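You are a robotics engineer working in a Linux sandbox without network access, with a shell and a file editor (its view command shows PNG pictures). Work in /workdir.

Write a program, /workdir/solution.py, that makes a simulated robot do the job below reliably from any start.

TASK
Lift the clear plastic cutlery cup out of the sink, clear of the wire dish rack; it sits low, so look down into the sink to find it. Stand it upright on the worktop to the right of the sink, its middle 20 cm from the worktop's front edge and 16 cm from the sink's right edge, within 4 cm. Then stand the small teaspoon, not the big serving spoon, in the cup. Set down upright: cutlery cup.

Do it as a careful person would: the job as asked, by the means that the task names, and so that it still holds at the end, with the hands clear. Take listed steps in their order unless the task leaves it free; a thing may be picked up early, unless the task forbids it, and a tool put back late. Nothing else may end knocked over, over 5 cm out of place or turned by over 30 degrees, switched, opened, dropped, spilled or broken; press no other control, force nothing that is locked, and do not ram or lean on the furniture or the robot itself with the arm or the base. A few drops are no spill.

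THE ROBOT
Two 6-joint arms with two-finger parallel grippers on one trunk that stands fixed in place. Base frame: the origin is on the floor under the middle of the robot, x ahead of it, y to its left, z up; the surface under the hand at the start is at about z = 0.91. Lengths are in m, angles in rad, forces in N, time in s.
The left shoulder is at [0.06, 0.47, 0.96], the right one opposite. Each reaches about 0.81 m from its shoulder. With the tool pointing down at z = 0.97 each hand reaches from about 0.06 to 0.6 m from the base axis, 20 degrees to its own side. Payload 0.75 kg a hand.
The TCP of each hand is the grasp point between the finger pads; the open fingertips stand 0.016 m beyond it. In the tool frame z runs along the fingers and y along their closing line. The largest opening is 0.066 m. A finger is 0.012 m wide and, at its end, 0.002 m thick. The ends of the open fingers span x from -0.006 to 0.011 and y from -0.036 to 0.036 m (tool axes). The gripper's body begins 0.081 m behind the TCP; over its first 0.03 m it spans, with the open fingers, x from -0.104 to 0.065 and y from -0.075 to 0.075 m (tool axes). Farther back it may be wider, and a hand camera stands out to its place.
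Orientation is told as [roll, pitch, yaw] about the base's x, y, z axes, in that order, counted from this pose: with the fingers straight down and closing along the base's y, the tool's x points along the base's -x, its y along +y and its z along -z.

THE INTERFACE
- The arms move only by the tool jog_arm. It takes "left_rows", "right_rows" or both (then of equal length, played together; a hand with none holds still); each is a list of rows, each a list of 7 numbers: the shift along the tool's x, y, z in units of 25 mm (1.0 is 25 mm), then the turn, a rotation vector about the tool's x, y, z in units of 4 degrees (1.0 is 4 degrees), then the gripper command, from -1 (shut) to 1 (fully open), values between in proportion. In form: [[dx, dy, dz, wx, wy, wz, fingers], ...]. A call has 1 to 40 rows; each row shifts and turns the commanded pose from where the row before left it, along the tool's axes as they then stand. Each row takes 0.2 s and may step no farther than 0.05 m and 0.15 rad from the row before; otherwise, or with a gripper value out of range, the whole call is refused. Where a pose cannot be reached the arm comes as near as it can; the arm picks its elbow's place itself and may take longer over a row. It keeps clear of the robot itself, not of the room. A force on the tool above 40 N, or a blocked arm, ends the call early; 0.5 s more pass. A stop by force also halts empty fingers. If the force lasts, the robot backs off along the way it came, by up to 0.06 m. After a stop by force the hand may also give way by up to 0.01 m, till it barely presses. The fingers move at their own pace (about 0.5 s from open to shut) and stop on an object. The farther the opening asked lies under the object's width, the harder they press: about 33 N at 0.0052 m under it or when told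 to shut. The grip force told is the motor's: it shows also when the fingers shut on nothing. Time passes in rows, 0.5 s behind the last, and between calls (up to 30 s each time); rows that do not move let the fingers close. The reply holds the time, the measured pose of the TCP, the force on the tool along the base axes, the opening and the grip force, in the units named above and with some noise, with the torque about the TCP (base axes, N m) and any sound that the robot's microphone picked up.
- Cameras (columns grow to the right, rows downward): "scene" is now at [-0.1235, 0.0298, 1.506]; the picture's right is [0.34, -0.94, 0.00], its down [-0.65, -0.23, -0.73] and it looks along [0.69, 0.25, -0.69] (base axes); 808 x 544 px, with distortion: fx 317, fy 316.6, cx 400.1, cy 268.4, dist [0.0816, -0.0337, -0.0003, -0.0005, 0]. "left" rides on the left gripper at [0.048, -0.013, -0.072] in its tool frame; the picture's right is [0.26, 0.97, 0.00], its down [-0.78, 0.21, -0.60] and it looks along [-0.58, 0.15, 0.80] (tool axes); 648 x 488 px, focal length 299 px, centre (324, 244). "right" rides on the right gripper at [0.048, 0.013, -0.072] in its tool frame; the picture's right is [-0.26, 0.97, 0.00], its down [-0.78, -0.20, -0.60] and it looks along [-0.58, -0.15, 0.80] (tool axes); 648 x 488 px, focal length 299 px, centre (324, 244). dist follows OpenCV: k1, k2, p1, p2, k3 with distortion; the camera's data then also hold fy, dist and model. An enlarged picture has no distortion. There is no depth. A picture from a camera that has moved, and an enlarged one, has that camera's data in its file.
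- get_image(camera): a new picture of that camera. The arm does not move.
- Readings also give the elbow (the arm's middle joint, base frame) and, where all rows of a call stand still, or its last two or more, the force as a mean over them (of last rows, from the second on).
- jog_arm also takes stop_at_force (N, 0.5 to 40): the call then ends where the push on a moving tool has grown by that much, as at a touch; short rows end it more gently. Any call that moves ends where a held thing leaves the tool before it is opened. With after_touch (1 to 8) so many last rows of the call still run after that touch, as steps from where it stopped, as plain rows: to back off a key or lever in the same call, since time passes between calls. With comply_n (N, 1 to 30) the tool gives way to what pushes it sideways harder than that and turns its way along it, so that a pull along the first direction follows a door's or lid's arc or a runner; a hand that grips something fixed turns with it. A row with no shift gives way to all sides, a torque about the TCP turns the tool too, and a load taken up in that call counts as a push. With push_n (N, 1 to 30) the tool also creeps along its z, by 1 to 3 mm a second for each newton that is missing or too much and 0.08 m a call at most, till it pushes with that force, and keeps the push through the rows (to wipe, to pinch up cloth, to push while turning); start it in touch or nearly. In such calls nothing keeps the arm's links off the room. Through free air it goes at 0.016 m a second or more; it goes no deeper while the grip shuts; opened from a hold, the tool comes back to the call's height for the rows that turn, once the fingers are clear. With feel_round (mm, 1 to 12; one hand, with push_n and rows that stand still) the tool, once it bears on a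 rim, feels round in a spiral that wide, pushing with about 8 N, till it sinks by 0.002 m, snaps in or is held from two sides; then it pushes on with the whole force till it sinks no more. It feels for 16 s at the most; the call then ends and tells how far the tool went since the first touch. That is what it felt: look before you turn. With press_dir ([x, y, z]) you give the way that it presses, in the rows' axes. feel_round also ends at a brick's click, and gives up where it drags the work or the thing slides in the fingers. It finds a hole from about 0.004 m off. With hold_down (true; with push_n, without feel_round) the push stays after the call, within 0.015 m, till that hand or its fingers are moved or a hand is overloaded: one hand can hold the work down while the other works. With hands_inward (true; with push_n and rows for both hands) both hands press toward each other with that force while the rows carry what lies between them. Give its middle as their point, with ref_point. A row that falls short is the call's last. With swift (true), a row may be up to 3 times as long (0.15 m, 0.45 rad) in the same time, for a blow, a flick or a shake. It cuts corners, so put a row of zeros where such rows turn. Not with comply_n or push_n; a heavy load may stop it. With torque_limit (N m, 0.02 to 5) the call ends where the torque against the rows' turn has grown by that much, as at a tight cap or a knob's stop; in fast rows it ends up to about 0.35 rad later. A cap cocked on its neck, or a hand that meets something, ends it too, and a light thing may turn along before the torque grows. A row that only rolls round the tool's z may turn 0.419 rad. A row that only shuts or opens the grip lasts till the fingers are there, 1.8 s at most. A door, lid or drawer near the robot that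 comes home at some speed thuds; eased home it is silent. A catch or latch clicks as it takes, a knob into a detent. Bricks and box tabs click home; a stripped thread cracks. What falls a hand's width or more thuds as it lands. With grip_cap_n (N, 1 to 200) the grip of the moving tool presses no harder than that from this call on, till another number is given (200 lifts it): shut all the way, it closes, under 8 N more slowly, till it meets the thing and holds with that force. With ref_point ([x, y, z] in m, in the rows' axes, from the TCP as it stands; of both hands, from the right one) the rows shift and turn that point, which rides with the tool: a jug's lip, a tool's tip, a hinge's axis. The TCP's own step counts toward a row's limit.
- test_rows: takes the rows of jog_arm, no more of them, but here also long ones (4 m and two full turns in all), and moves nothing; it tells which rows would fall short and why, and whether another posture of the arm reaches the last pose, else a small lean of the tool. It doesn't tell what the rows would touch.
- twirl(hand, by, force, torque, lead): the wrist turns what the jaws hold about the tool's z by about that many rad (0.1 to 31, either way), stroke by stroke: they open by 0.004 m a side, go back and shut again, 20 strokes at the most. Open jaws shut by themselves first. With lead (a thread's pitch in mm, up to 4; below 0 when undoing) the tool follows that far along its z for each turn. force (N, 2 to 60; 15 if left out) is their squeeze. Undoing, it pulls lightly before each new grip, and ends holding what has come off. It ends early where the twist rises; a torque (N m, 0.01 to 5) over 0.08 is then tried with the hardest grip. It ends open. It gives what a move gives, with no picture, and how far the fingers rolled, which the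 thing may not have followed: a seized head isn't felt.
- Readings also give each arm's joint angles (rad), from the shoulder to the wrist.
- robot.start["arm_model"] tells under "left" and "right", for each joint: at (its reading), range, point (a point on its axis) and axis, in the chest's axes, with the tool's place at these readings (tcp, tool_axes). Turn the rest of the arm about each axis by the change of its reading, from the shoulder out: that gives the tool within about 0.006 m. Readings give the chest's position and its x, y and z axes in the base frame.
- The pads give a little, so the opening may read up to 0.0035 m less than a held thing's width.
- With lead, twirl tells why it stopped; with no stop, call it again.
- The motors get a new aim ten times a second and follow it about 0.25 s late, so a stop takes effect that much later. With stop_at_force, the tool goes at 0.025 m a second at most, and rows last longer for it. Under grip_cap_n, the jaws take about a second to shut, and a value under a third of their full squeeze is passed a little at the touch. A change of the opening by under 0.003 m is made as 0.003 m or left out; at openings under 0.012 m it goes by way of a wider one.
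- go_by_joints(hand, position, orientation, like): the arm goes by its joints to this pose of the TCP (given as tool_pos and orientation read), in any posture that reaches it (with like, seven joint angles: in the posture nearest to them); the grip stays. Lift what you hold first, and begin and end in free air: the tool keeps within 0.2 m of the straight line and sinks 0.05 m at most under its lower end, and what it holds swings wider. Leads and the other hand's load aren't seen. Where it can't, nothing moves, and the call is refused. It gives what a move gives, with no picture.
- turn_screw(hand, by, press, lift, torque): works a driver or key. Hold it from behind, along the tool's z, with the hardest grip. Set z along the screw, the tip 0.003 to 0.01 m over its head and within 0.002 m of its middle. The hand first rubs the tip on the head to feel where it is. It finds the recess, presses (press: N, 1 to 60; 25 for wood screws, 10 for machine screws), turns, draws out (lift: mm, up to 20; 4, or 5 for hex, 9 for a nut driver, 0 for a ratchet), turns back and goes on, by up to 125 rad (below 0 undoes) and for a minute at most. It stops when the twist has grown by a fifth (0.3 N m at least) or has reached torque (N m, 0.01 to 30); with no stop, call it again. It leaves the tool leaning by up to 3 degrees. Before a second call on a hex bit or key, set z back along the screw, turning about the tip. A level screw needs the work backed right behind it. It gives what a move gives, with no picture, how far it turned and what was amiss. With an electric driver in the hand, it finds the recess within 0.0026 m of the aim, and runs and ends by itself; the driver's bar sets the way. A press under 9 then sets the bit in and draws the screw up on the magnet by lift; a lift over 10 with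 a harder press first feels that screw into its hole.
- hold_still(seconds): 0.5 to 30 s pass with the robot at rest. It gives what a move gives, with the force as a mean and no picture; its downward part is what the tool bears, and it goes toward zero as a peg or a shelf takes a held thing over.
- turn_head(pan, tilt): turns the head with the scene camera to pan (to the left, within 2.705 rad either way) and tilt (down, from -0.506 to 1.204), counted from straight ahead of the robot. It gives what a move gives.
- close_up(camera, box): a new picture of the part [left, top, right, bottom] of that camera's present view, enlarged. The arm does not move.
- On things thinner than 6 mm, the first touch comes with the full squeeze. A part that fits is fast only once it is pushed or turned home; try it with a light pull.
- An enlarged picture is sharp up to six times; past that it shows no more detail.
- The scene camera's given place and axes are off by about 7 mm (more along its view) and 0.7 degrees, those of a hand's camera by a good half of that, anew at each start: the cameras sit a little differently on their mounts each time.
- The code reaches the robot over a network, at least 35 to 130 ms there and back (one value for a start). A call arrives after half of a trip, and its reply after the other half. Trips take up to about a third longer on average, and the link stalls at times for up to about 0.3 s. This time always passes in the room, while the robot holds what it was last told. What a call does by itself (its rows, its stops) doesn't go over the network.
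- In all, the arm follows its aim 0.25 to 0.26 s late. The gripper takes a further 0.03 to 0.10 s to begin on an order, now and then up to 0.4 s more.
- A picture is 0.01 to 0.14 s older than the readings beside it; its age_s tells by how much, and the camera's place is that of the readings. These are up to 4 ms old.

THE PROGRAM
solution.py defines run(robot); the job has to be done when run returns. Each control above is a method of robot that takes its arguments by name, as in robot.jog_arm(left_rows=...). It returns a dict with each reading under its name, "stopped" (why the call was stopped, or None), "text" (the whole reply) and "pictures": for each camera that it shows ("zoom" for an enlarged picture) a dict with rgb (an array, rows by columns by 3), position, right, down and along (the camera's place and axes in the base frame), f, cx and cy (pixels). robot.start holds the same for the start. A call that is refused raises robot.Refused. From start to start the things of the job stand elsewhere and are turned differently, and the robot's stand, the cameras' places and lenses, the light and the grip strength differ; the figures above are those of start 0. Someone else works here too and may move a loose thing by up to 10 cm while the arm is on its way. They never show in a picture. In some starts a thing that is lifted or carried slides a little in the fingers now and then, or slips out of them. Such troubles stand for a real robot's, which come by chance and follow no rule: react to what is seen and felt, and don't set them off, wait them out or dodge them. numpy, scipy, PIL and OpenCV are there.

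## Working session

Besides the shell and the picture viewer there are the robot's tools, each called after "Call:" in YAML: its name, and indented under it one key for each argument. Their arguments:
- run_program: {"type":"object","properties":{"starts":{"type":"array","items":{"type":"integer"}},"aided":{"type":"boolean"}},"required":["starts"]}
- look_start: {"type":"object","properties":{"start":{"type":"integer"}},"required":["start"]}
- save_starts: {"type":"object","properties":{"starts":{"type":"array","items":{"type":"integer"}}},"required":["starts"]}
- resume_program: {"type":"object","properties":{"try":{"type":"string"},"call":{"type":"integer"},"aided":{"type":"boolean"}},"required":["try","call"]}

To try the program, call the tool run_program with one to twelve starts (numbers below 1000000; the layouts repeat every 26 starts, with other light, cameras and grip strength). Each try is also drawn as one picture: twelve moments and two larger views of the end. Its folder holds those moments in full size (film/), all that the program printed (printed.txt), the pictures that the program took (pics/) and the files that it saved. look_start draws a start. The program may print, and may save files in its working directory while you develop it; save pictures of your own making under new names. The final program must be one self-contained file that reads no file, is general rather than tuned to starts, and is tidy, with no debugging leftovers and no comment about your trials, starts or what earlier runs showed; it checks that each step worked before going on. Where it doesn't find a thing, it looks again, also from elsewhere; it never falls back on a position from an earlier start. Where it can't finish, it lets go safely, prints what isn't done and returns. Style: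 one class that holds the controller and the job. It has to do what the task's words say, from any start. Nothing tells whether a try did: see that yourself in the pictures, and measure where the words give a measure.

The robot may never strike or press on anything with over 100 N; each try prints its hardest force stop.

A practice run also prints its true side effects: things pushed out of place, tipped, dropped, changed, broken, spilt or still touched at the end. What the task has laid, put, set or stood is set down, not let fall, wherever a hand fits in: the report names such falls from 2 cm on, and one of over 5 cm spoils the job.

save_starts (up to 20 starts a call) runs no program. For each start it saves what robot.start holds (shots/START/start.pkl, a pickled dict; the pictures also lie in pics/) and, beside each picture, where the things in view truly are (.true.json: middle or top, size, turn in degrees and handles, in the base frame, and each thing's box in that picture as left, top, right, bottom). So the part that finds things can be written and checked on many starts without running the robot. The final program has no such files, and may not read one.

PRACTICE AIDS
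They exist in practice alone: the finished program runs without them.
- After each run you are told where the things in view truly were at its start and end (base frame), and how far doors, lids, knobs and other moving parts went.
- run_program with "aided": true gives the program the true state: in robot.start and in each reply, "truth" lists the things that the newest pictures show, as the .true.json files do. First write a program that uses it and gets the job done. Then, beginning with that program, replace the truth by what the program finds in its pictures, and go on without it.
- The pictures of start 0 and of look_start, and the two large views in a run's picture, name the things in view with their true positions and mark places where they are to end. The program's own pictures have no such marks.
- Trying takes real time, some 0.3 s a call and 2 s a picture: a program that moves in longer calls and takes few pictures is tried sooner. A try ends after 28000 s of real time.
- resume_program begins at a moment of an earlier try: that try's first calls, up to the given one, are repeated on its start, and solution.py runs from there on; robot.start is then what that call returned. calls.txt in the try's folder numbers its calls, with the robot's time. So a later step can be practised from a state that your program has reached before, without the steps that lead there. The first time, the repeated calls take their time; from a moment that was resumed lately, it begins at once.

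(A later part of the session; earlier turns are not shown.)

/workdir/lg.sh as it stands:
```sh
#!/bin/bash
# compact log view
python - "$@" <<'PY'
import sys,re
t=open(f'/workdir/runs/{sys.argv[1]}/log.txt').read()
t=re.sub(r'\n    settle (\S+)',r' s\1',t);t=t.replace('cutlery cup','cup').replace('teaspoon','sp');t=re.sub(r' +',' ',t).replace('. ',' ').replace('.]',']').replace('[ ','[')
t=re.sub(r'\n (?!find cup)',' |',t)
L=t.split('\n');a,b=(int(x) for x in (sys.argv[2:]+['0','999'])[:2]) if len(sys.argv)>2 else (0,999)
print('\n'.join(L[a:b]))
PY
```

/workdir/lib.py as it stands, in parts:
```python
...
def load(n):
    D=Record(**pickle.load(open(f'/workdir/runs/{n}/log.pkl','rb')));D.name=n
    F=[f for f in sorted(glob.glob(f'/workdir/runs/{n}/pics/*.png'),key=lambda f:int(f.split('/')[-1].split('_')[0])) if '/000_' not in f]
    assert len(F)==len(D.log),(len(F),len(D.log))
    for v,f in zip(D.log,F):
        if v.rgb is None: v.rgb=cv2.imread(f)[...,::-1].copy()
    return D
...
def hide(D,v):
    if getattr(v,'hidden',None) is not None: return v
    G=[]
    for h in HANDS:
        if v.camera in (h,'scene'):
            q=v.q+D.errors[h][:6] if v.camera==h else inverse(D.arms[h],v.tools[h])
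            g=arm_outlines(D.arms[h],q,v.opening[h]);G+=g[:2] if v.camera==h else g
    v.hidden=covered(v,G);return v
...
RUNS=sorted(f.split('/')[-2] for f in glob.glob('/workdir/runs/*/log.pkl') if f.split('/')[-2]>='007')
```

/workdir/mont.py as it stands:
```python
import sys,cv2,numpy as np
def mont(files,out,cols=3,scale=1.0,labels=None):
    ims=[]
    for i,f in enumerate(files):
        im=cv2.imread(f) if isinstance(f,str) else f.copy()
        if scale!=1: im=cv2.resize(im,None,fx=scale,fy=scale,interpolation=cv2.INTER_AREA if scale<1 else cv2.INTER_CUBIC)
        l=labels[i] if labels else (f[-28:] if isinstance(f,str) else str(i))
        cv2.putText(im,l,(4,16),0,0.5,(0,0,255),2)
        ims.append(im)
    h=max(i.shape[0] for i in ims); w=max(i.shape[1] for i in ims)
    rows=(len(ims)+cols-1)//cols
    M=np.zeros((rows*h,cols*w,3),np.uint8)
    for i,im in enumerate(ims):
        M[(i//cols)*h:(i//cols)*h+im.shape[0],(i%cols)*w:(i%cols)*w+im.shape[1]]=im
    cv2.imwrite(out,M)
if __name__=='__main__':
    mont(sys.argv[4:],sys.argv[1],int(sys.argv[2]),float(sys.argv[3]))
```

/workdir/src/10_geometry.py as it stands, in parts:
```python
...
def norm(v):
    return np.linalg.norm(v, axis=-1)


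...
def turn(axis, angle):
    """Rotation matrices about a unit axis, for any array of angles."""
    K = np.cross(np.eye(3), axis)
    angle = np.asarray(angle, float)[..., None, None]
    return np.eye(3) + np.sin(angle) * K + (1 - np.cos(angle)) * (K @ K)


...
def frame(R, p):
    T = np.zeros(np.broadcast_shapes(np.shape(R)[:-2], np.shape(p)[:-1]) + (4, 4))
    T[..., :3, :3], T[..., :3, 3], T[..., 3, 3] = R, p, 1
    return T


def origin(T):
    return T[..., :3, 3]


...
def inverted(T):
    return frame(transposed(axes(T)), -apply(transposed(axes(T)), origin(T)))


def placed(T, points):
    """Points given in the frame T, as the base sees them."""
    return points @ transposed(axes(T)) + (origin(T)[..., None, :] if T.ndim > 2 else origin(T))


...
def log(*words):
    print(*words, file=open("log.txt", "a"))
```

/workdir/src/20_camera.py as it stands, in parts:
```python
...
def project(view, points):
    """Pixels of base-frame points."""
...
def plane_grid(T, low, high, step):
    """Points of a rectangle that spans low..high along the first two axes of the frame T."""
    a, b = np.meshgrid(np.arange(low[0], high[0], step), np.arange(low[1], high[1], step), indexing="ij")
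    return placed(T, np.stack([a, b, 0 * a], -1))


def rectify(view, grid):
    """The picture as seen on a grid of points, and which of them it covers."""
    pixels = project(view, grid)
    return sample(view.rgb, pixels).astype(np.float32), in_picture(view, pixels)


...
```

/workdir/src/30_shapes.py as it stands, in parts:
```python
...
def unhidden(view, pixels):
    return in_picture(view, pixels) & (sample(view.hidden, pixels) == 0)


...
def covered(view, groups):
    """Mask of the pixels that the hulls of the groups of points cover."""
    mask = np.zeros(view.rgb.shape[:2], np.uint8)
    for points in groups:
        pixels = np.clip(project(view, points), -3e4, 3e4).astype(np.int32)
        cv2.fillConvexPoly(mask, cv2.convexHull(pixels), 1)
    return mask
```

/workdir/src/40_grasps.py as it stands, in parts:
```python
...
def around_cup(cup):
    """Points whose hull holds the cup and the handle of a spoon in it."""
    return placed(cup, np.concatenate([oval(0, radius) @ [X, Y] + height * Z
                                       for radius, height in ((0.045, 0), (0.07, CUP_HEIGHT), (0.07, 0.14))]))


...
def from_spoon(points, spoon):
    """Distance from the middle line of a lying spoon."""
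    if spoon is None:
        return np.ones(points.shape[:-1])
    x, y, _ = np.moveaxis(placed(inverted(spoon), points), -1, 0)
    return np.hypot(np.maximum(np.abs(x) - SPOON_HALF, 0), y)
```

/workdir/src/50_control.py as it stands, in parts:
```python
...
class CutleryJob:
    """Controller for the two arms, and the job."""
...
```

Call:
run_program:
  starts: [69,70,71,72,73,74,75,76,77,79,86,88]

```text
start 69: the program ran to its end; ended at 230 s after 146 calls; force stops 0; side effects: none; picture: runs/012_start69/film.png
truly, at the start (base frame, m): cutlery cup middle [0.568, 0.262, 0.709], turned -95.0 degrees; right worktop top [0.68, -0.53, 0.91], turned -90.0 degrees; teaspoon middle [0.497, -0.291, 0.917], turned 72.0 degrees; dishwasher power button middle [0.392, -0.105, 0.771], slid to -0.0 (shut 0.0, open 0.002); dishwasher program dial middle [0.383, -0.165, 0.777], turned to 0.0 degrees (shut 0.0, open 240.0); green mug middle [0.701, -0.146, 0.955], turned -120.0 degrees
truly, at the end (base frame, m): cutlery cup middle [0.564, -0.004, 0.964], turned -26.0 degrees; right worktop top [0.68, -0.53, 0.91], turned -90.0 degrees; teaspoon middle [0.577, 0.027, 0.981], turned -117.0 degrees; cutlery cup top [0.559, 0.001, 0.914], turned -21.0 degrees; dishwasher start button middle [0.392, -0.445, 0.771], slid to -0.0 (shut 0.0, open 0.002); serving spoon middle [0.47, -0.858, 0.916], turned -90.0 degrees
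truly, parts that move: dishwasher power button slides from 0 (shut) to 2 (open) mm: -0 at the start, -0 to -0 on the way, -0 at the end; dishwasher program dial turns from 0 (shut) to 240 (open) degrees: 0 at the start, 0 to 0 on the way, 0 at the end; dishwasher start button slides from 0 (shut) to 2 (open) mm: -0 at the start, -0 to -0 on the way, -0 at the end; disposer button slides from 0 (shut) to 5 (open) mm: -0 at the start, -0 to -0 on the way, -0 at the end; tap lever turns from 0 (shut) to 30 (open) degrees: -0 at the start, -0 to -0 on the way, -0 at the end; right sink cupboard door turns from 0 (shut) to 108 (open) degrees: 0 at the start, 0 to 0 on the way, 0 at the end
Done: the cutlery cup stands in its place with the teaspoon in it.

start 70: the program ran to its end; ended at 289 s after 178 calls; force stops 0; side effects: none; picture: runs/012_start70/film.png
truly, at the start (base frame, m): cutlery cup middle [0.568, 0.262, 0.709], turned -95.0 degrees; teaspoon middle [0.55, -0.114, 0.917], turned -170.0 degrees; dishwasher power button middle [0.392, -0.105, 0.771], slid to -0.0 (shut 0.0, open 0.002); dishwasher program dial middle [0.383, -0.165, 0.777], turned to 0.0 degrees (shut 0.0, open 240.0)
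truly, at the end (base frame, m): cutlery cup middle [0.56, 0.007, 0.964], turned -20.0 degrees; right worktop top [0.68, -0.53, 0.91], turned -90.0 degrees; teaspoon middle [0.584, 0.033, 0.978], turned -172.0 degrees; cutlery cup top [0.554, 0.011, 0.914], turned -15.0 degrees; dishwasher start button middle [0.392, -0.445, 0.771], slid to -0.0 (shut 0.0, open 0.002); serving spoon middle [0.47, -0.858, 0.916], turned -90.0 degrees
truly, parts that move: dishwasher power button slides from 0 (shut) to 2 (open) mm: -0 at the start, -0 to -0 on the way, -0 at the end; dishwasher program dial turns from 0 (shut) to 240 (open) degrees: 0 at the start, 0 to 0 on the way, 0 at the end; dishwasher start button slides from 0 (shut) to 2 (open) mm: -0 at the start, -0 to -0 on the way, -0 at the end; disposer button slides from 0 (shut) to 5 (open) mm: -0 at the start, -0 to -0 on the way, -0 at the end; tap lever turns from 0 (shut) to 30 (open) degrees: -0 at the start, -0 to -0 on the way, -0 at the end; right sink cupboard door turns from 0 (shut) to 108 (open) degrees: 0 at the start, 0 to 0 on the way, 0 at the end
Done: the cutlery cup stands in its place with the teaspoon in it.

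start 71: the program ran to its end; ended at 237 s after 150 calls; force stops 0; side effects: none; picture: runs/012_start71/film.png
truly, at the start (base frame, m): cutlery cup middle [0.468, 0.262, 0.709], turned -95.0 degrees; teaspoon middle [0.357, -0.316, 0.917], turned 175.0 degrees; dishwasher power button middle [0.292, -0.105, 0.771], slid to -0.0 (shut 0.0, open 0.002); dishwasher program dial middle [0.283, -0.165, 0.777], turned to 0.0 degrees (shut 0.0, open 240.0); green mug middle [0.601, -0.146, 0.955], turned -120.0 degrees
truly, at the end (base frame, m): cutlery cup middle [0.446, 0.003, 0.964], turned -101.0 degrees; right worktop top [0.58, -0.53, 0.91], turned -90.0 degrees; teaspoon middle [0.455, 0.045, 0.981], turned -92.0 degrees; cutlery cup top [0.45, 0.01, 0.914], turned -96.0 degrees; dishwasher start button middle [0.292, -0.445, 0.771], slid to -0.0 (shut 0.0, open 0.002); serving spoon middle [0.37, -0.858, 0.916], turned -90.0 degrees; side plate middle [0.65, -0.55, 0.92], turned -90.0 degrees
truly, parts that move: dishwasher power button slides from 0 (shut) to 2 (open) mm: -0 at the start, -0 to -0 on the way, -0 at the end; dishwasher program dial turns from 0 (shut) to 240 (open) degrees: 0 at the start, 0 to 0 on the way, 0 at the end; dishwasher start button slides from 0 (shut) to 2 (open) mm: -0 at the start, -0 to -0 on the way, -0 at the end; disposer button slides from 0 (shut) to 5 (open) mm: -0 at the start, -0 to -0 on the way, -0 at the end; tap lever turns from 0 (shut) to 30 (open) degrees: -0 at the start, -0 to -0 on the way, -0 at the end; right sink cupboard door turns from 0 (shut) to 108 (open) degrees: 0 at the start, 0 to 0 on the way, 0 at the end
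Done: the cutlery cup stands in its place with the teaspoon in it.

start 72: the program ran to its end; ended at 220 s after 141 calls; force stops 0; side effects: none; picture: runs/012_start72/film.png
truly, at the start (base frame, m): cutlery cup middle [0.568, 0.262, 0.709], turned -95.0 degrees; right worktop top [0.68, -0.53, 0.91], turned -90.0 degrees; teaspoon middle [0.474, -0.157, 0.917], turned 78.0 degrees; dishwasher power button middle [0.392, -0.105, 0.771], slid to -0.0 (shut 0.0, open 0.002); dishwasher program dial middle [0.383, -0.165, 0.777], turned to 0.0 degrees (shut 0.0, open 240.0); green mug middle [0.701, -0.146, 0.955], turned -120.0 degrees
truly, at the end (base frame, m): cutlery cup middle [0.559, 0.004, 0.964], turned -31.0 degrees; right worktop top [0.68, -0.53, 0.91], turned -90.0 degrees; teaspoon middle [0.57, 0.035, 0.981], turned -124.0 degrees; dishwasher start button middle [0.392, -0.445, 0.771], slid to -0.0 (shut 0.0, open 0.002); serving spoon middle [0.47, -0.858, 0.916], turned -90.0 degrees
truly, parts that move: dishwasher power button slides from 0 (shut) to 2 (open) mm: -0 at the start, -0 to -0 on the way, -0 at the end; dishwasher program dial turns from 0 (shut) to 240 (open) degrees: 0 at the start, 0 to 0 on the way, 0 at the end; dishwasher start button slides from 0 (shut) to 2 (open) mm: -0 at the start, -0 to -0 on the way, -0 at the end; disposer button slides from 0 (shut) to 5 (open) mm: -0 at the start, -0 to -0 on the way, -0 at the end; right sink cupboard door turns from 0 (shut) to 108 (open) degrees: 0 at the start, 0 to 0 on the way, 0 at the end; tap lever turns from 0 (shut) to 30 (open) degrees: -0 at the start, -0 to -0 on the way, -0 at the end
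Done: the cutlery cup stands in its place with the teaspoon in it.

start 73: the program ran to its end; ended at 224 s after 138 calls; force stops 0; side effects: none; picture: runs/012_start73/film.png
truly, at the start (base frame, m): cutlery cup middle [0.518, 0.212, 0.709], turned -95.0 degrees; teaspoon middle [0.424, -0.339, 0.917], turned 33.0 degrees; dishwasher power button middle [0.342, -0.155, 0.771], slid to -0.0 (shut 0.0, open 0.002); dishwasher program dial middle [0.333, -0.215, 0.777], turned to 0.0 degrees (shut 0.0, open 240.0); green mug middle [0.651, -0.196, 0.955], turned -120.0 degrees
truly, at the end (base frame, m): cutlery cup middle [0.492, -0.044, 0.964], turned -90.0 degrees; right worktop top [0.63, -0.58, 0.91], turned -90.0 degrees; teaspoon middle [0.519, -0.004, 0.978], turned -144.0 degrees; cutlery cup top [0.494, -0.036, 0.914], turned -86.0 degrees; dishwasher start button middle [0.342, -0.495, 0.771], slid to -0.0 (shut 0.0, open 0.002)
truly, parts that move: dishwasher power button slides from 0 (shut) to 2 (open) mm: -0 at the start, -0 to -0 on the way, -0 at the end; dishwasher program dial turns from 0 (shut) to 240 (open) degrees: 0 at the start, 0 to 0 on the way, 0 at the end; dishwasher start button slides from 0 (shut) to 2 (open) mm: -0 at the start, -0 to -0 on the way, -0 at the end; disposer button slides from 0 (shut) to 5 (open) mm: -0 at the start, -0 to -0 on the way, -0 at the end; tap lever turns from 0 (shut) to 30 (open) degrees: -0 at the start, -0 to -0 on the way, -0 at the end; right sink cupboard door turns from 0 (shut) to 108 (open) degrees: 0 at the start, 0 to 0 on the way, 0 at the end; temperature collar turns from 0 (shut) to 90 (open) degrees: -0 at the start, -0 to -0 on the way, -0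 at the end
Done: the cutlery cup stands in its place with the teaspoon in it.

start 74: the program ran to its end; ended at 259 s after 156 calls; force stops 0; side effects: none; picture: runs/012_start74/film.png
truly, at the start (base frame, m): cutlery cup middle [0.568, 0.262, 0.709], turned -95.0 degrees; teaspoon middle [0.537, -0.138, 0.917], turned -15.0 degrees; dishwasher power button middle [0.392, -0.105, 0.771], slid to -0.0 (shut 0.0, open 0.002); dishwasher program dial middle [0.383, -0.165, 0.777], turned to 0.0 degrees (shut 0.0, open 240.0)
truly, at the end (base frame, m): cutlery cup middle [0.547, 0.008, 0.964], turned -107.0 degrees; right worktop top [0.68, -0.53, 0.91], turned -90.0 degrees; teaspoon middle [0.559, 0.046, 0.98], turned -99.0 degrees; cutlery cup top [0.551, 0.015, 0.914], turned -103.0 degrees; dishwasher start button middle [0.392, -0.445, 0.771], slid to -0.0 (shut 0.0, open 0.002); serving spoon middle [0.47, -0.858, 0.916], turned -90.0 degrees
truly, parts that move: dishwasher power button slides from 0 (shut) to 2 (open) mm: -0 at the start, -0 to -0 on the way, -0 at the end; dishwasher program dial turns from 0 (shut) to 240 (open) degrees: 0 at the start, 0 to 0 on the way, 0 at the end; dishwasher start button slides from 0 (shut) to 2 (open) mm: -0 at the start, -0 to -0 on the way, -0 at the end; disposer button slides from 0 (shut) to 5 (open) mm: -0 at the start, -0 to -0 on the way, -0 at the end; tap lever turns from 0 (shut) to 30 (open) degrees: -0 at the start, -0 to -0 on the way, -0 at the end; right sink cupboard door turns from 0 (shut) to 108 (open) degrees: 0 at the start, 0 to 0 on the way, 0 at the end
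Setback: the fingers missed the cutlery cup
Done: the cutlery cup stands in its place with the teaspoon in it.

start 75: the program ran to its end; ended at 330 s after 216 calls; force stops 0; side effects: none; picture: runs/012_start75/film.png
truly, at the start (base frame, m): cutlery cup middle [0.568, 0.262, 0.709], turned -95.0 degrees; right worktop top [0.68, -0.53, 0.91], turned -90.0 degrees; teaspoon middle [0.521, -0.019, 0.917], turned -151.0 degrees; dishwasher power button middle [0.392, -0.105, 0.771], slid to -0.0 (shut 0.0, open 0.002); dishwasher program dial middle [0.383, -0.165, 0.777], turned to 0.0 degrees (shut 0.0, open 240.0)
truly, at the end (base frame, m): cutlery cup middle [0.557, 0.005, 0.964], turned -30.0 degrees; right worktop top [0.68, -0.53, 0.91], turned -90.0 degrees; teaspoon middle [0.563, 0.04, 0.981], turned -127.0 degrees; cutlery cup top [0.551, 0.011, 0.914], turned -25.0 degrees; dishwasher start button middle [0.392, -0.445, 0.771], slid to -0.0 (shut 0.0, open 0.002); serving spoon middle [0.47, -0.858, 0.916], turned -90.0 degrees
truly, parts that move: dishwasher power button slides from 0 (shut) to 2 (open) mm: -0 at the start, -0 to -0 on the way, -0 at the end; dishwasher program dial turns from 0 (shut) to 240 (open) degrees: 0 at the start, 0 to 0 on the way, 0 at the end; dishwasher start button slides from 0 (shut) to 2 (open) mm: -0 at the start, -0 to -0 on the way, -0 at the end; disposer button slides from 0 (shut) to 5 (open) mm: -0 at the start, -0 to -0 on the way, -0 at the end; tap lever turns from 0 (shut) to 30 (open) degrees: -0 at the start, -0 to -0 on the way, -0 at the end; right sink cupboard door turns from 0 (shut) to 108 (open) degrees: 0 at the start, 0 to 0 on the way, 0 at the end
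Setback: the fingers missed the teaspoon
Done: the cutlery cup stands in its place with the teaspoon in it.

start 76: the program ran to its end; ended at 295 s after 197 calls; force stops 0; side effects: none; picture: runs/012_start76/film.png
truly, at the start (base frame, m): cutlery cup middle [0.468, 0.162, 0.709], turned -95.0 degrees; right worktop top [0.58, -0.63, 0.91], turned -90.0 degrees; teaspoon middle [0.436, -0.286, 0.917], turned -114.0 degrees; cutlery cup top [0.471, 0.169, 0.66], turned -90.0 degrees; dishwasher power button middle [0.292, -0.205, 0.771], slid to -0.0 (shut 0.0, open 0.002); dishwasher program dial middle [0.283, -0.265, 0.777], turned to 0.0 degrees (shut 0.0, open 240.0); green mug middle [0.601, -0.246, 0.955], turned -120.0 degrees
truly, at the end (base frame, m): cutlery cup middle [0.462, -0.086, 0.964], turned 20.0 degrees; right worktop top [0.58, -0.63, 0.91], turned -90.0 degrees; teaspoon middle [0.461, -0.055, 0.976], turned -130.0 degrees; cutlery cup top [0.454, -0.087, 0.914], turned 25.0 degrees; dishwasher start button middle [0.292, -0.545, 0.771], slid to -0.0 (shut 0.0, open 0.002); side plate middle [0.65, -0.65, 0.92], turned -90.0 degrees; cream bowl middle [0.64, -0.41, 0.932], turned -90.0 degrees
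truly, parts that move: dishwasher power button slides from 0 (shut) to 2 (open) mm: -0 at the start, -0 to -0 on the way, -0 at the end; dishwasher program dial turns from 0 (shut) to 240 (open) degrees: 0 at the start, 0 to 0 on the way, 0 at the end; dishwasher start button slides from 0 (shut) to 2 (open) mm: -0 at the start, -0 to -0 on the way, -0 at the end; disposer button slides from 0 (shut) to 5 (open) mm: -0 at the start, -0 to -0 on the way, -0 at the end; tap lever turns from 0 (shut) to 30 (open) degrees: -0 at the start, -0 to -0 on the way, -0 at the end; right sink cupboard door turns from 0 (shut) to 108 (open) degrees: 0 at the start, 0 to 0 on the way, 0 at the end
Setback: the cutlery cup is no longer where it was
Done: the cutlery cup stands in its place with the teaspoon in it.

start 77: the program ran to its end; ended at 263 s after 178 calls; force stops 0; side effects: none; picture: runs/012_start77/film.png
truly, at the start (base frame, m): cutlery cup middle [0.518, 0.212, 0.709], turned -95.0 degrees; right worktop top [0.63, -0.58, 0.91], turned -90.0 degrees; teaspoon middle [0.377, -0.29, 0.917], turned -107.0 degrees; dishwasher power button middle [0.342, -0.155, 0.771], slid to -0.0 (shut 0.0, open 0.002); dishwasher program dial middle [0.333, -0.215, 0.777], turned to 0.0 degrees (shut 0.0, open 240.0); green mug middle [0.651, -0.196, 0.955], turned -120.0 degrees
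truly, at the end (base frame, m): cutlery cup middle [0.488, -0.044, 0.964], turned -120.0 degrees; right worktop top [0.63, -0.58, 0.91], turned -90.0 degrees; teaspoon middle [0.484, 0.003, 0.977], turned -65.0 degrees; cutlery cup top [0.494, -0.039, 0.914], turned -116.0 degrees; dishwasher start button middle [0.342, -0.495, 0.771], slid to -0.0 (shut 0.0, open 0.002)
truly, parts that move: dishwasher power button slides from 0 (shut) to 2 (open) mm: -0 at the start, -0 to -0 on the way, -0 at the end; dishwasher program dial turns from 0 (shut) to 240 (open) degrees: 0 at the start, 0 to 0 on the way, 0 at the end; dishwasher start button slides from 0 (shut) to 2 (open) mm: -0 at the start, -0 to -0 on the way, -0 at the end; disposer button slides from 0 (shut) to 5 (open) mm: -0 at the start, -0 to -0 on the way, -0 at the end; tap lever turns from 0 (shut) to 30 (open) degrees: -0 at the start, -0 to -0 on the way, -0 at the end; right sink cupboard door turns from 0 (shut) to 108 (open) degrees: 0 at the start, 0 to 0 on the way, 0 at the end
Done: the cutlery cup stands in its place with the teaspoon in it.

start 79: the program ran to its end; ended at 272 s after 185 calls; force stops 0; side effects: none; picture: runs/012_start79/film.png
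truly, at the start (base frame, m): cutlery cup middle [0.468, 0.162, 0.709], turned -95.0 degrees; teaspoon middle [0.547, -0.088, 0.917], turned 108.0 degrees; dishwasher power button middle [0.292, -0.205, 0.771], slid to -0.0 (shut 0.0, open 0.002); dishwasher program dial middle [0.283, -0.265, 0.777], turned to 0.0 degrees (shut 0.0, open 240.0); green mug middle [0.601, -0.246, 0.955], turned -120.0 degrees
truly, at the end (base frame, m): cutlery cup middle [0.456, -0.092, 0.964], turned -39.0 degrees; right worktop top [0.58, -0.63, 0.91], turned -90.0 degrees; teaspoon middle [0.443, -0.047, 0.977], turned -85.0 degrees; dishwasher start button middle [0.292, -0.545, 0.771], slid to -0.0 (shut 0.0, open 0.002); side plate middle [0.65, -0.65, 0.92], turned -90.0 degrees; cream bowl middle [0.64, -0.41, 0.932], turned -90.0 degrees
truly, parts that move: dishwasher power button slides from 0 (shut) to 2 (open) mm: -0 at the start, -0 to -0 on the way, -0 at the end; dishwasher program dial turns from 0 (shut) to 240 (open) degrees: 0 at the start, 0 to 0 on the way, 0 at the end; dishwasher start button slides from 0 (shut) to 2 (open) mm: -0 at the start, -0 to -0 on the way, -0 at the end; disposer button slides from 0 (shut) to 5 (open) mm: -0 at the start, -0 to -0 on the way, -0 at the end; tap lever turns from 0 (shut) to 30 (open) degrees: -0 at the start, -0 to -0 on the way, -0 at the end; right sink cupboard door turns from 0 (shut) to 108 (open) degrees: 0 at the start, 0 to 0 on the way, 0 at the end
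Done: the cutlery cup stands in its place with the teaspoon in it.

start 86: the program ran to its end; ended at 252 s after 153 calls; force stops 0; side effects: none; picture: runs/012_start86/film.png
truly, at the start (base frame, m): cutlery cup middle [0.468, 0.162, 0.709], turned -95.0 degrees; teaspoon middle [0.345, -0.297, 0.917], turned 69.0 degrees; dishwasher power button middle [0.292, -0.205, 0.771], slid to -0.0 (shut 0.0, open 0.002); dishwasher program dial middle [0.283, -0.265, 0.777], turned to 0.0 degrees (shut 0.0, open 240.0); green mug middle [0.601, -0.246, 0.955], turned -120.0 degrees
truly, at the end (base frame, m): cutlery cup middle [0.455, -0.093, 0.964], turned -40.0 degrees; right worktop top [0.58, -0.63, 0.91], turned -90.0 degrees; teaspoon middle [0.443, -0.046, 0.978], turned -93.0 degrees; cutlery cup top [0.451, -0.087, 0.914], turned -36.0 degrees; dishwasher start button middle [0.292, -0.545, 0.771], slid to -0.0 (shut 0.0, open 0.002); side plate middle [0.65, -0.65, 0.92], turned -90.0 degrees; cream bowl middle [0.64, -0.41, 0.932], turned -90.0 degrees
truly, parts that move: dishwasher power button slides from 0 (shut) to 2 (open) mm: -0 at the start, -0 to -0 on the way, -0 at the end; dishwasher program dial turns from 0 (shut) to 240 (open) degrees: 0 at the start, 0 to 0 on the way, 0 at the end; dishwasher start button slides from 0 (shut) to 2 (open) mm: -0 at the start, -0 to -0 on the way, -0 at the end; disposer button slides from 0 (shut) to 5 (open) mm: -0 at the start, -0 to -0 on the way, -0 at the end; tap lever turns from 0 (shut) to 30 (open) degrees: -0 at the start, -0 to -0 on the way, -0 at the end; right sink cupboard door turns from 0 (shut) to 108 (open) degrees: 0 at the start, 0 to 0 on the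 way, 0 at the end
Setback: the teaspoon is no longer where it was
Done: the cutlery cup stands in its place with the teaspoon in it.

start 88: the program ran to its end; ended at 299 s after 206 calls; force stops 0; side effects: none; picture: runs/012_start88/film.png
truly, at the start (base frame, m): cutlery cup middle [0.568, 0.362, 0.709], turned -95.0 degrees; right worktop top [0.68, -0.43, 0.91], turned -90.0 degrees; teaspoon middle [0.512, -0.11, 0.917], turned 15.0 degrees; dishwasher start button middle [0.392, -0.345, 0.771], slid to -0.0 (shut 0.0, open 0.002); serving spoon middle [0.47, -0.758, 0.916], turned -90.0 degrees
truly, at the end (base frame, m): cutlery cup middle [0.558, 0.102, 0.964], turned -30.0 degrees; right worktop top [0.68, -0.43, 0.91], turned -90.0 degrees; teaspoon middle [0.569, 0.086, 0.98], turned 128.0 degrees; serving spoon middle [0.47, -0.758, 0.916], turned -90.0 degrees
truly, parts that move: dishwasher start button slides from 0 (shut) to 2 (open) mm: -0 at the start, -0 to -0 on the way, -0 at the end; dishwasher program dial turns from 0 (shut) to 240 (open) degrees: 0 at the start, 0 to 0 on the way, 0 at the end; dishwasher power button slides from 0 (shut) to 2 (open) mm: -0 at the start, -0 to -0 on the way, -0 at the end; disposer button slides from 0 (shut) to 5 (open) mm: -0 at the start, -0 to -0 on the way, -0 at the end; tap lever turns from 0 (shut) to 30 (open) degrees: -0 at the start, -0 to -0 on the way, -0 at the end; right sink cupboard door turns from 0 (shut) to 108 (open) degrees: 0 at the start, 0 to 0 on the way, 0 at the end
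Setback: the fingers missed the teaspoon
Done: the cutlery cup stands in its place with the teaspoon in it.
```

```bash
cd /workdir; for s in 74 76 88; do echo "== $s"; ./lg.sh 012_start$s | grep -B1 -A2 SETBACK | cut -c1-330; done
cat > st.py <<'E'
import re,glob,sys,numpy as np
T={f.split('/')[1]:open(f).read() for f in sorted(glob.glob('runs/*/log.txt')) if f.split('/')[1]>=sys.argv[1]}
def show(name,pat,fn=float):
    v=sorted((fn(m),n[9:]) for n,t in T.items() for m in re.findall(pat,t))
    if v: print(name,len(v),'low',v[:4],'med',v[len(v)//2][0],'high',v[-3:])
last=lambda m:float(m.split()[-1])
show('matches',r'matches (\d+)');show('sink',r'  sink (\S+)');show('hover',r'hover (\S+)');show('heldcup',r'held cup (\S+)');show('heldsp',r'held spoon (\S+)');show('below',r'cup below (\S+)')
show('carry',r'carry (\S+)');show('stands',r'stands (\S+)');show('down',r'down \[([^\]]*)\]',last);show('table',r'table \[([^\]]*)\]',last);show('in',r' in \[[^\]]*\] (\S+)')
print('cup',sorted(float(m) for t in T.values() for m in re.findall(r'find cutlery cup scene \S+ (\S+)',t))[::6])
v=sorted(float(m) for t in T.values() for m in re.findall(r'find cutlery cup scene \S+ (\S+)',t));print([x for x in v if .3<x<.46])
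v=sorted(float(m) for t in T.values() for m in re.findall(r'find teaspoon scene \S+ (\S+)',t));print([x for x in v if .76<x<1.15])
print({n[9:]:len(re.findall('travel',t)) for n,t in T.items() if 'travel' in t},{n[9:]:re.findall('STOPPED(.*)',t) for n,t in T.items() if 'STOPPED' in t and 'left the tool' not in t},[n for n,t in T.items() if 'hidden' in t])
E
python st.py 010
```

```text
== 74
CUP left 0.81 True 24 [0.553 0.009 0.91 ] t 117 |hover 0.54 0.71 [11 -3 2 -1 -1 -1]
SETBACK the fingers missed the cup
 find cup scene 0.61 0.62 [0.411 0.009 0.912] 2 |find sp scene 1.12 1.19 [0.529 -0.143 0.91 ] -16
CUP left 0.81 True 25 [0.553 0.009 0.91 ] t 143 |hover 0.60 0.87 [4 -0 3 0 0 -0] |shut 0.0012 |held cup 0.47 0.85 [-2 0 3 -1 2 -0] |carry 1.00 0 |held cup 0.46 1.06 [1 -1 -1 -0 0 0] |carry 1.00 0 s0.9 s0.5 s1.0 s0.2 s1.2 s2.2 s2.5 s4.3 |down [2.2 1.7 2 ]
== 76
CUP right 0.97 True 14 [0.446 -0.086 0.91 ] t 173 |hover 0.39 0.63 [62 -25 -0 1 -0 -0]
SETBACK the cup is no longer where it was
 find cup scene 0.61 0.55 [0.297 -0.065 0.909] 89 |find sp scene 1.38 1.41 [0.42 -0.274 0.91 ] -3
CUP right 0.98 True 12 [0.446 -0.086 0.91 ] t 190 |hover 0.57 0.85 [-1 0 -1 1 0 0] |shut 0.0012 |held cup 0.45 0.28 [1 -1 -0 -0 -0 0] |carry 1.00 0 |held cup 0.45 0.41 [0 -1 -1 -0 -0 0] |carry 1.00 0 s0.3 s0.3 s1.7 s2.3 s2.7 s3.3 s2.1 s4.0 s4.6 |down [-1.8 -0 -1.5]
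== 88
SPOON right 0.66 False 72 [[0.259, 0.234, -0.937], [0.007, -0.002, 0.02]] [0.44 -0.074 0.91 ] t 50 |hover 0.93 0.83 [1 2 0 4 -1 2] s1.1 s1.0 s1.7 s0.2 s0.9 s2.4 s3.4 s5.5 |table [0 3.2 3.2]
SETBACK the fingers missed the sp |find sp scene 0.80 0.90 [0.44 -0.171 0.911] 13
SPOON right 0.67 False 62 [[0.0, 0.242, -0.97], [0.009, -0.002, 0.019]] [0.44 -0.074 0.91 ] t 92 |hover 0.93 0.90 [8 3 -0 6 -0 0] s0.8 s0.3 s1.8 s3.8 s5.5 |table [0 1.3 3.5] |shut 0.0014 |carry 1.00 0 s-0.7 s-1.0 s-0.4 s-0.2 s-1.5 s0.1 s0.3 |down [-0 1.1 -1.1] |find sp scene 0.99 1.04 [0.427 -0.071 0.911] -72 |sink 0.68 0.67 [0.
CUP left 0.46 False 14 [0.441 0.086 0.91 ] t 146 |hover 0.73 0.74 [-0 -0 1 1 0 0] |shut 0.0011 |held cup 0.46 1.11 [1 -1 3 -0 0 1] |carry 1.00 0 |held cup 0.45 0.87 [-0 -1 -10 -0 1 -0] |carry 1.00 0 s1.6 s0.7 s1.8 s2.4 s2.4 s2.7 s2.4 s3.7 s4.7 |down [1 1.5 0.7]
matches 26 low [(36.0, '52'), (36.0, '54'), (36.0, '55'), (36.0, '56')] med 36.0 high [(36.0, '79'), (36.0, '86'), (36.0, '88')]
sink 27 low [(0.63, '63'), (0.63, '63'), (0.65, '76'), (0.66, '71')] med 0.73 high [(0.76, '68'), (0.77, '70'), (0.77, '75')]
hover 101 low [(0.39, '76'), (0.44, '88'), (0.46, '73'), (0.47, '70')] med 0.78 high [(1.54, '54'), (1.54, '55'), (1.55, '79')]
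heldcup 98 low [(0.2, '77'), (0.25, '67'), (0.26, '73'), (0.3, '76')] med 0.46 high [(0.59, '56'), (0.6, '54'), (0.61, '54')]
heldsp 26 low [(0.78, '86'), (0.79, '68'), (0.79, '76'), (0.83, '73')] med 1.03 high [(1.17, '69'), (1.23, '67'), (1.37, '88')]
below 26 low [(0.41, '63'), (0.43, '52'), (0.43, '86'), (0.45, '76')] med 0.49 high [(0.53, '66'), (0.53, '74'), (0.57, '58')]
carry 166 low [(-0.43, '63'), (0.17, '63'), (0.37, '57'), (0.44, '57')] med 1.0 high [(1.0, '88'), (1.0, '88'), (1.0, '88')]
stands 31 low [(0.03, '68'), (0.06, '57'), (0.07, '59'), (0.07, '86')] med 0.99 high [(1.1, '56'), (1.11, '70'), (1.12, '74')]
down 64 low [(-4.8, '75'), (-4.4, '79'), (-4.1, '59'), (-3.7, '64')] med 0.4 high [(9.1, '77'), (10.3, '68'), (11.6, '61')]
table 48 low [(-1.0, '67'), (-0.5, '56'), (-0.3, '86'), (-0.2, '52')] med 0.7 high [(2.5, '58'), (3.2, '88'), (3.5, '88')]
in 26 low [(0.001, '68'), (0.0014, '59'), (0.0064, '55'), (0.0068, '64')] med 0.0073 high [(0.0077, '61'), (0.0078, '69'), (0.0079, '77')]
cup [0.26, 0.28, 0.29, 0.3, 0.31, 0.43, 0.45, 0.47, 0.49, 0.5, 0.5, 0.52, 0.53, 0.54, 0.55, 0.57, 0.59, 0.61]
[0.31, 0.31, 0.31, 0.32, 0.39, 0.4, 0.41, 0.42, 0.43, 0.43, 0.43, 0.44, 0.44, 0.44, 0.45, 0.45]
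[0.77, 0.78, 0.78, 0.79, 0.79, 0.79, 0.8, 0.8, 0.81, 0.81, 0.82, 0.83, 0.83, 0.84, 0.86, 0.87, 0.87, 0.88, 0.88, 0.9, 0.92, 0.99, 1.03, 1.04, 1.04, 1.04, 1.05, 1.07, 1.09, 1.1, 1.11, 1.11, 1.13, 1.13, 1.14, 1.14]
{} {} []
```

```bash
cd /workdir && python - <<'E'
from lib import *
import re
ims=[];lab=[]
for n in RUNS:
    if n<'010': continue
    t=open(f'runs/{n}/log.txt').read()
    F=re.findall(r'find teaspoon scene (\S+) (\S+) \[([^\]]*)\] (\S+)',t);D=None
    for k,(a,b,p,y) in enumerate(F):
        if .815<float(b)<1.035:
            D=D or load(n);V=[v for v in D.log if v.tag=='look'];v=V[k];P=np.array(p.split(),float)
            print(n,k,a,b,placed(inverted(D.sink),P)[:2].round(2),y)
            q=project(v,P).astype(int);ims.append(np.pad(v.rgb[...,::-1],((100,100),(100,100),(0,0)))[q[1]+20:q[1]+180,q[0]:q[0]+200].copy());lab.append(f'{n[9:]} {a} {b}')
mont(ims,'v/a.png',6,1.1,lab)
E
```

```text
010_start54 4 0.72 0.83 [ 0.25 -0.36] 159
010_start56 4 0.72 0.88 [ 0.22 -0.45] 72
011_start61 3 0.77 0.88 [ 0.25 -0.34] -20
011_start64 4 0.72 0.83 [ 0.23 -0.42] 69
012_start69 3 0.75 0.84 [ 0.23 -0.54] 135
012_start70 4 0.72 0.82 [ 0.26 -0.35] -24
012_start73 3 0.72 0.86 [ 0.25 -0.35] -26
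012_start74 4 0.76 0.87 [ 0.26 -0.35] -22
012_start75 5 0.74 0.87 [ 0.25 -0.35] -22
012_start77 0 0.99 1.03 [-0.04 -0.41] -105
012_start77 1 0.94 0.99 [-0.04 -0.41] -104
012_start88 0 0.83 0.92 [ 0.04 -0.39] 15
012_start88 1 0.80 0.90 [-0.03 -0.45] 13
```

View /workdir/v/a.png

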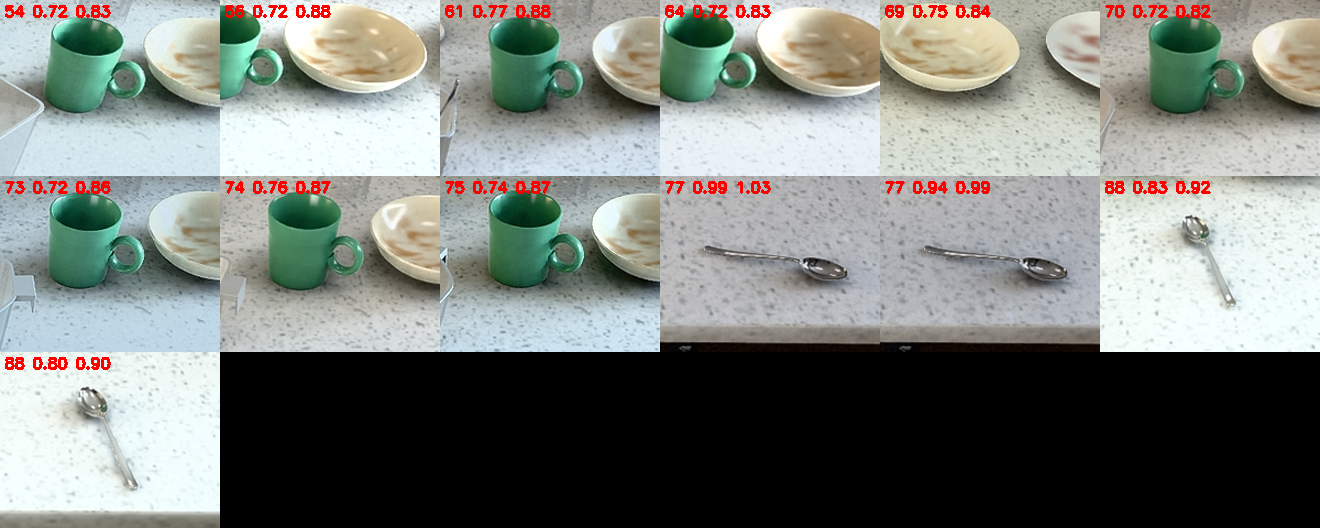

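```bash
cd /workdir && python - <<'E'
from lib import *
ims=[];lab=[]
for n in RUNS:
    if n<'010': continue
    D=load(n);v=[v for v in D.log if v.tag=='look'][0]
    grid=plane_grid(D.sink,*CutleryJob.AREA,.002)
    colour,seen=rectify(v,grid);c=cv2.medianBlur(colour.astype(np.uint8),7).astype(np.float32)+8
    sh=c/np.median(c[seen],0);tint=norm(sh/sh.mean(-1,keepdims=True)-1)
    im=colour[...,::-1].astype(np.uint8).copy()
    for th,col in ((.09,(255,0,0)),(.17,(0,0,255))):
        m=ndimage.binary_opening(seen&((tint>th)|(sh.mean(-1)<.4)),np.ones((9,9)))
        cv2.drawContours(im,cv2.findContours(m.astype(np.uint8),cv2.RETR_LIST,cv2.CHAIN_APPROX_SIMPLE)[0],-1,col,2)
    ims.append(im[::-1,::-1].copy());lab.append(n[9:])
mont(ims,'v/a.png',6,.55,lab)
E
```

```text
(no output)
```

View /workdir/v/a.png

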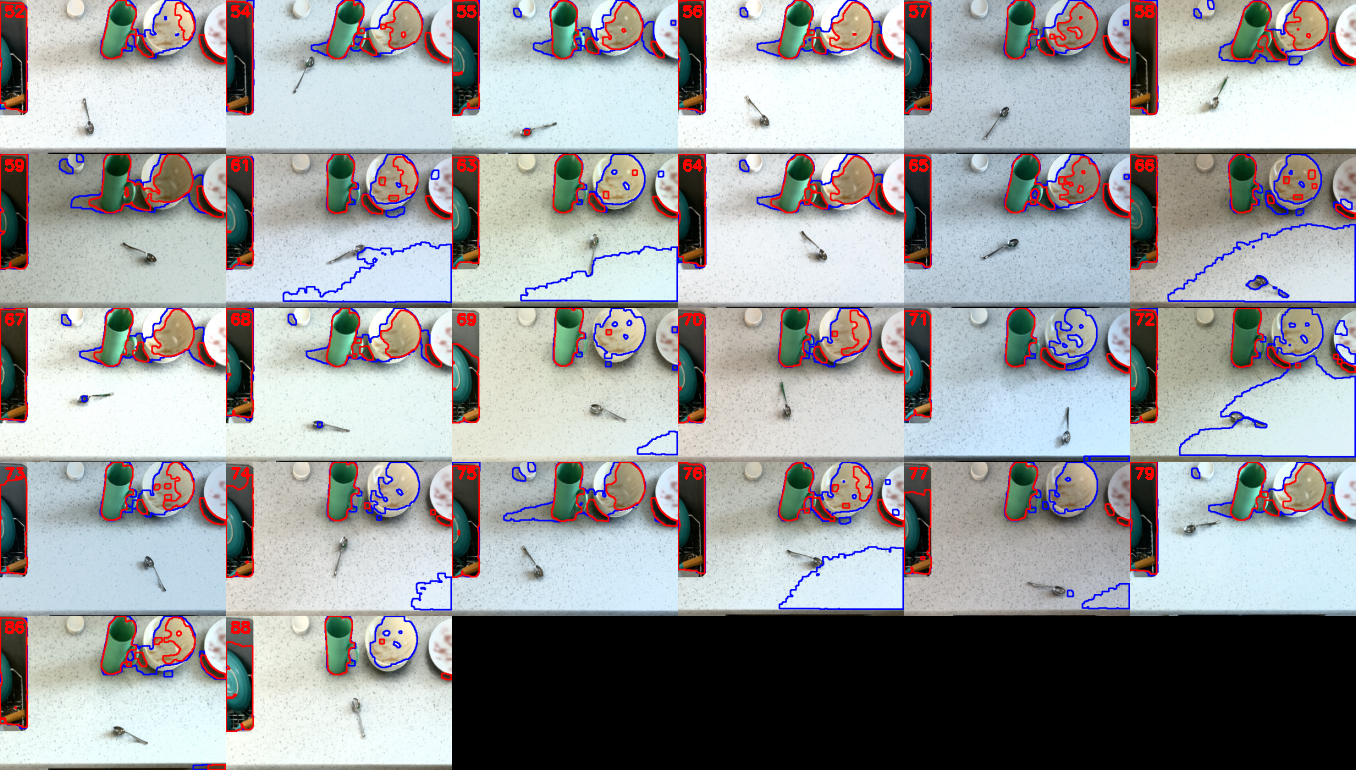

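```bash
cd /workdir && cat > t18.py <<'E'
from lib import *
import re
def clutter(D,view,pose,th):
    grid=plane_grid(pose,(-.11,-.045),(.11,.046),.002)
    level=np.log(cv2.medianBlur(rectify(view,grid)[0].astype(np.uint8),7)+20.)
    u,v,_=np.moveaxis(placed(inverted(D.sink),grid),-1,0)
    ring=(from_spoon(grid,pose)>.022)&unhidden(view,project(view,grid))&(u>D.edge+.01)&(np.minimum(u,v)<-.005)
    return (norm(level[ring]-np.median(level[ring],0))>th).mean()
R=[]
for n in RUNS:
    if n<'009': continue
    t=open(f'runs/{n}/log.txt').read();D=load(n);V=[v for v in D.log if v.tag=='look']
    for k,(a,b,p,y) in enumerate(re.findall(r'find teaspoon scene (\S+) (\S+) \[([^\]]*)\] (\S+)',t)):
        v=hide(D,V[k]);P=frame(turn(Z,np.radians(float(y))),np.array(p.split(),float));l=origin(inverted(D.sink)@P)
        if v.cup is not None and v.cup[2,3]>.9: v.hidden=v.hidden|covered(v,[around_cup(v.cup)])
        R.append((l[0]>.2 or l[1]<-.57,float(b),*[clutter(D,v,P,th) for th in(.25,.35,.5)],int(n[9:]),k,*l[:2]))
R=np.array(R)
for f in (0,1):
    S=R[R[:,0]==f];print('false' if f else 'true',len(S));print(np.percentile(S[:,1:5],[0,5,50,90,97,100],axis=0).round(2))
    print(S[np.argsort(S[:,3]*(1 if f else -1))[:6],1:].round(2))
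E
python t18.py
```

```text
true 117
[[0.9  0.   0.   0.  ]
 [1.04 0.   0.   0.  ]
 [1.33 0.03 0.02 0.  ]
 [1.41 0.15 0.08 0.04]
 [1.45 0.18 0.14 0.08]
 [1.48 0.44 0.44 0.44]]
[[ 1.06  0.44  0.44  0.44 34.    7.    0.11 -0.44]
 [ 1.39  0.3   0.28  0.14 54.    0.    0.14 -0.18]
 [ 1.4   0.19  0.14  0.07 54.    3.    0.1  -0.35]
 [ 1.27  0.17  0.14  0.1  79.    0.    0.18 -0.16]
 [ 1.23  0.37  0.13  0.09 27.    0.    0.18 -0.16]
 [ 1.41  0.17  0.12  0.05 54.    2.    0.09 -0.35]]
false 50
[[0.64 0.28 0.15 0.08]
 [0.7  0.4  0.21 0.15]
 [0.84 0.55 0.37 0.21]
 [0.88 0.82 0.69 0.53]
 [0.92 0.83 0.74 0.59]
 [0.93 0.87 0.74 0.62]]
[[ 0.84  0.28  0.15  0.12 69.    3.    0.23 -0.54]
 [ 0.8   0.39  0.2   0.17 52.    4.    0.21 -0.48]
 [ 0.79  0.42  0.21  0.16 86.    4.    0.21 -0.48]
 [ 0.77  0.4   0.22  0.14 76.    5.    0.21 -0.49]
 [ 0.72  0.39  0.24  0.2  68.    4.    0.21 -0.48]
 [ 0.93  0.47  0.26  0.08 36.    4.    0.24 -0.65]]
```

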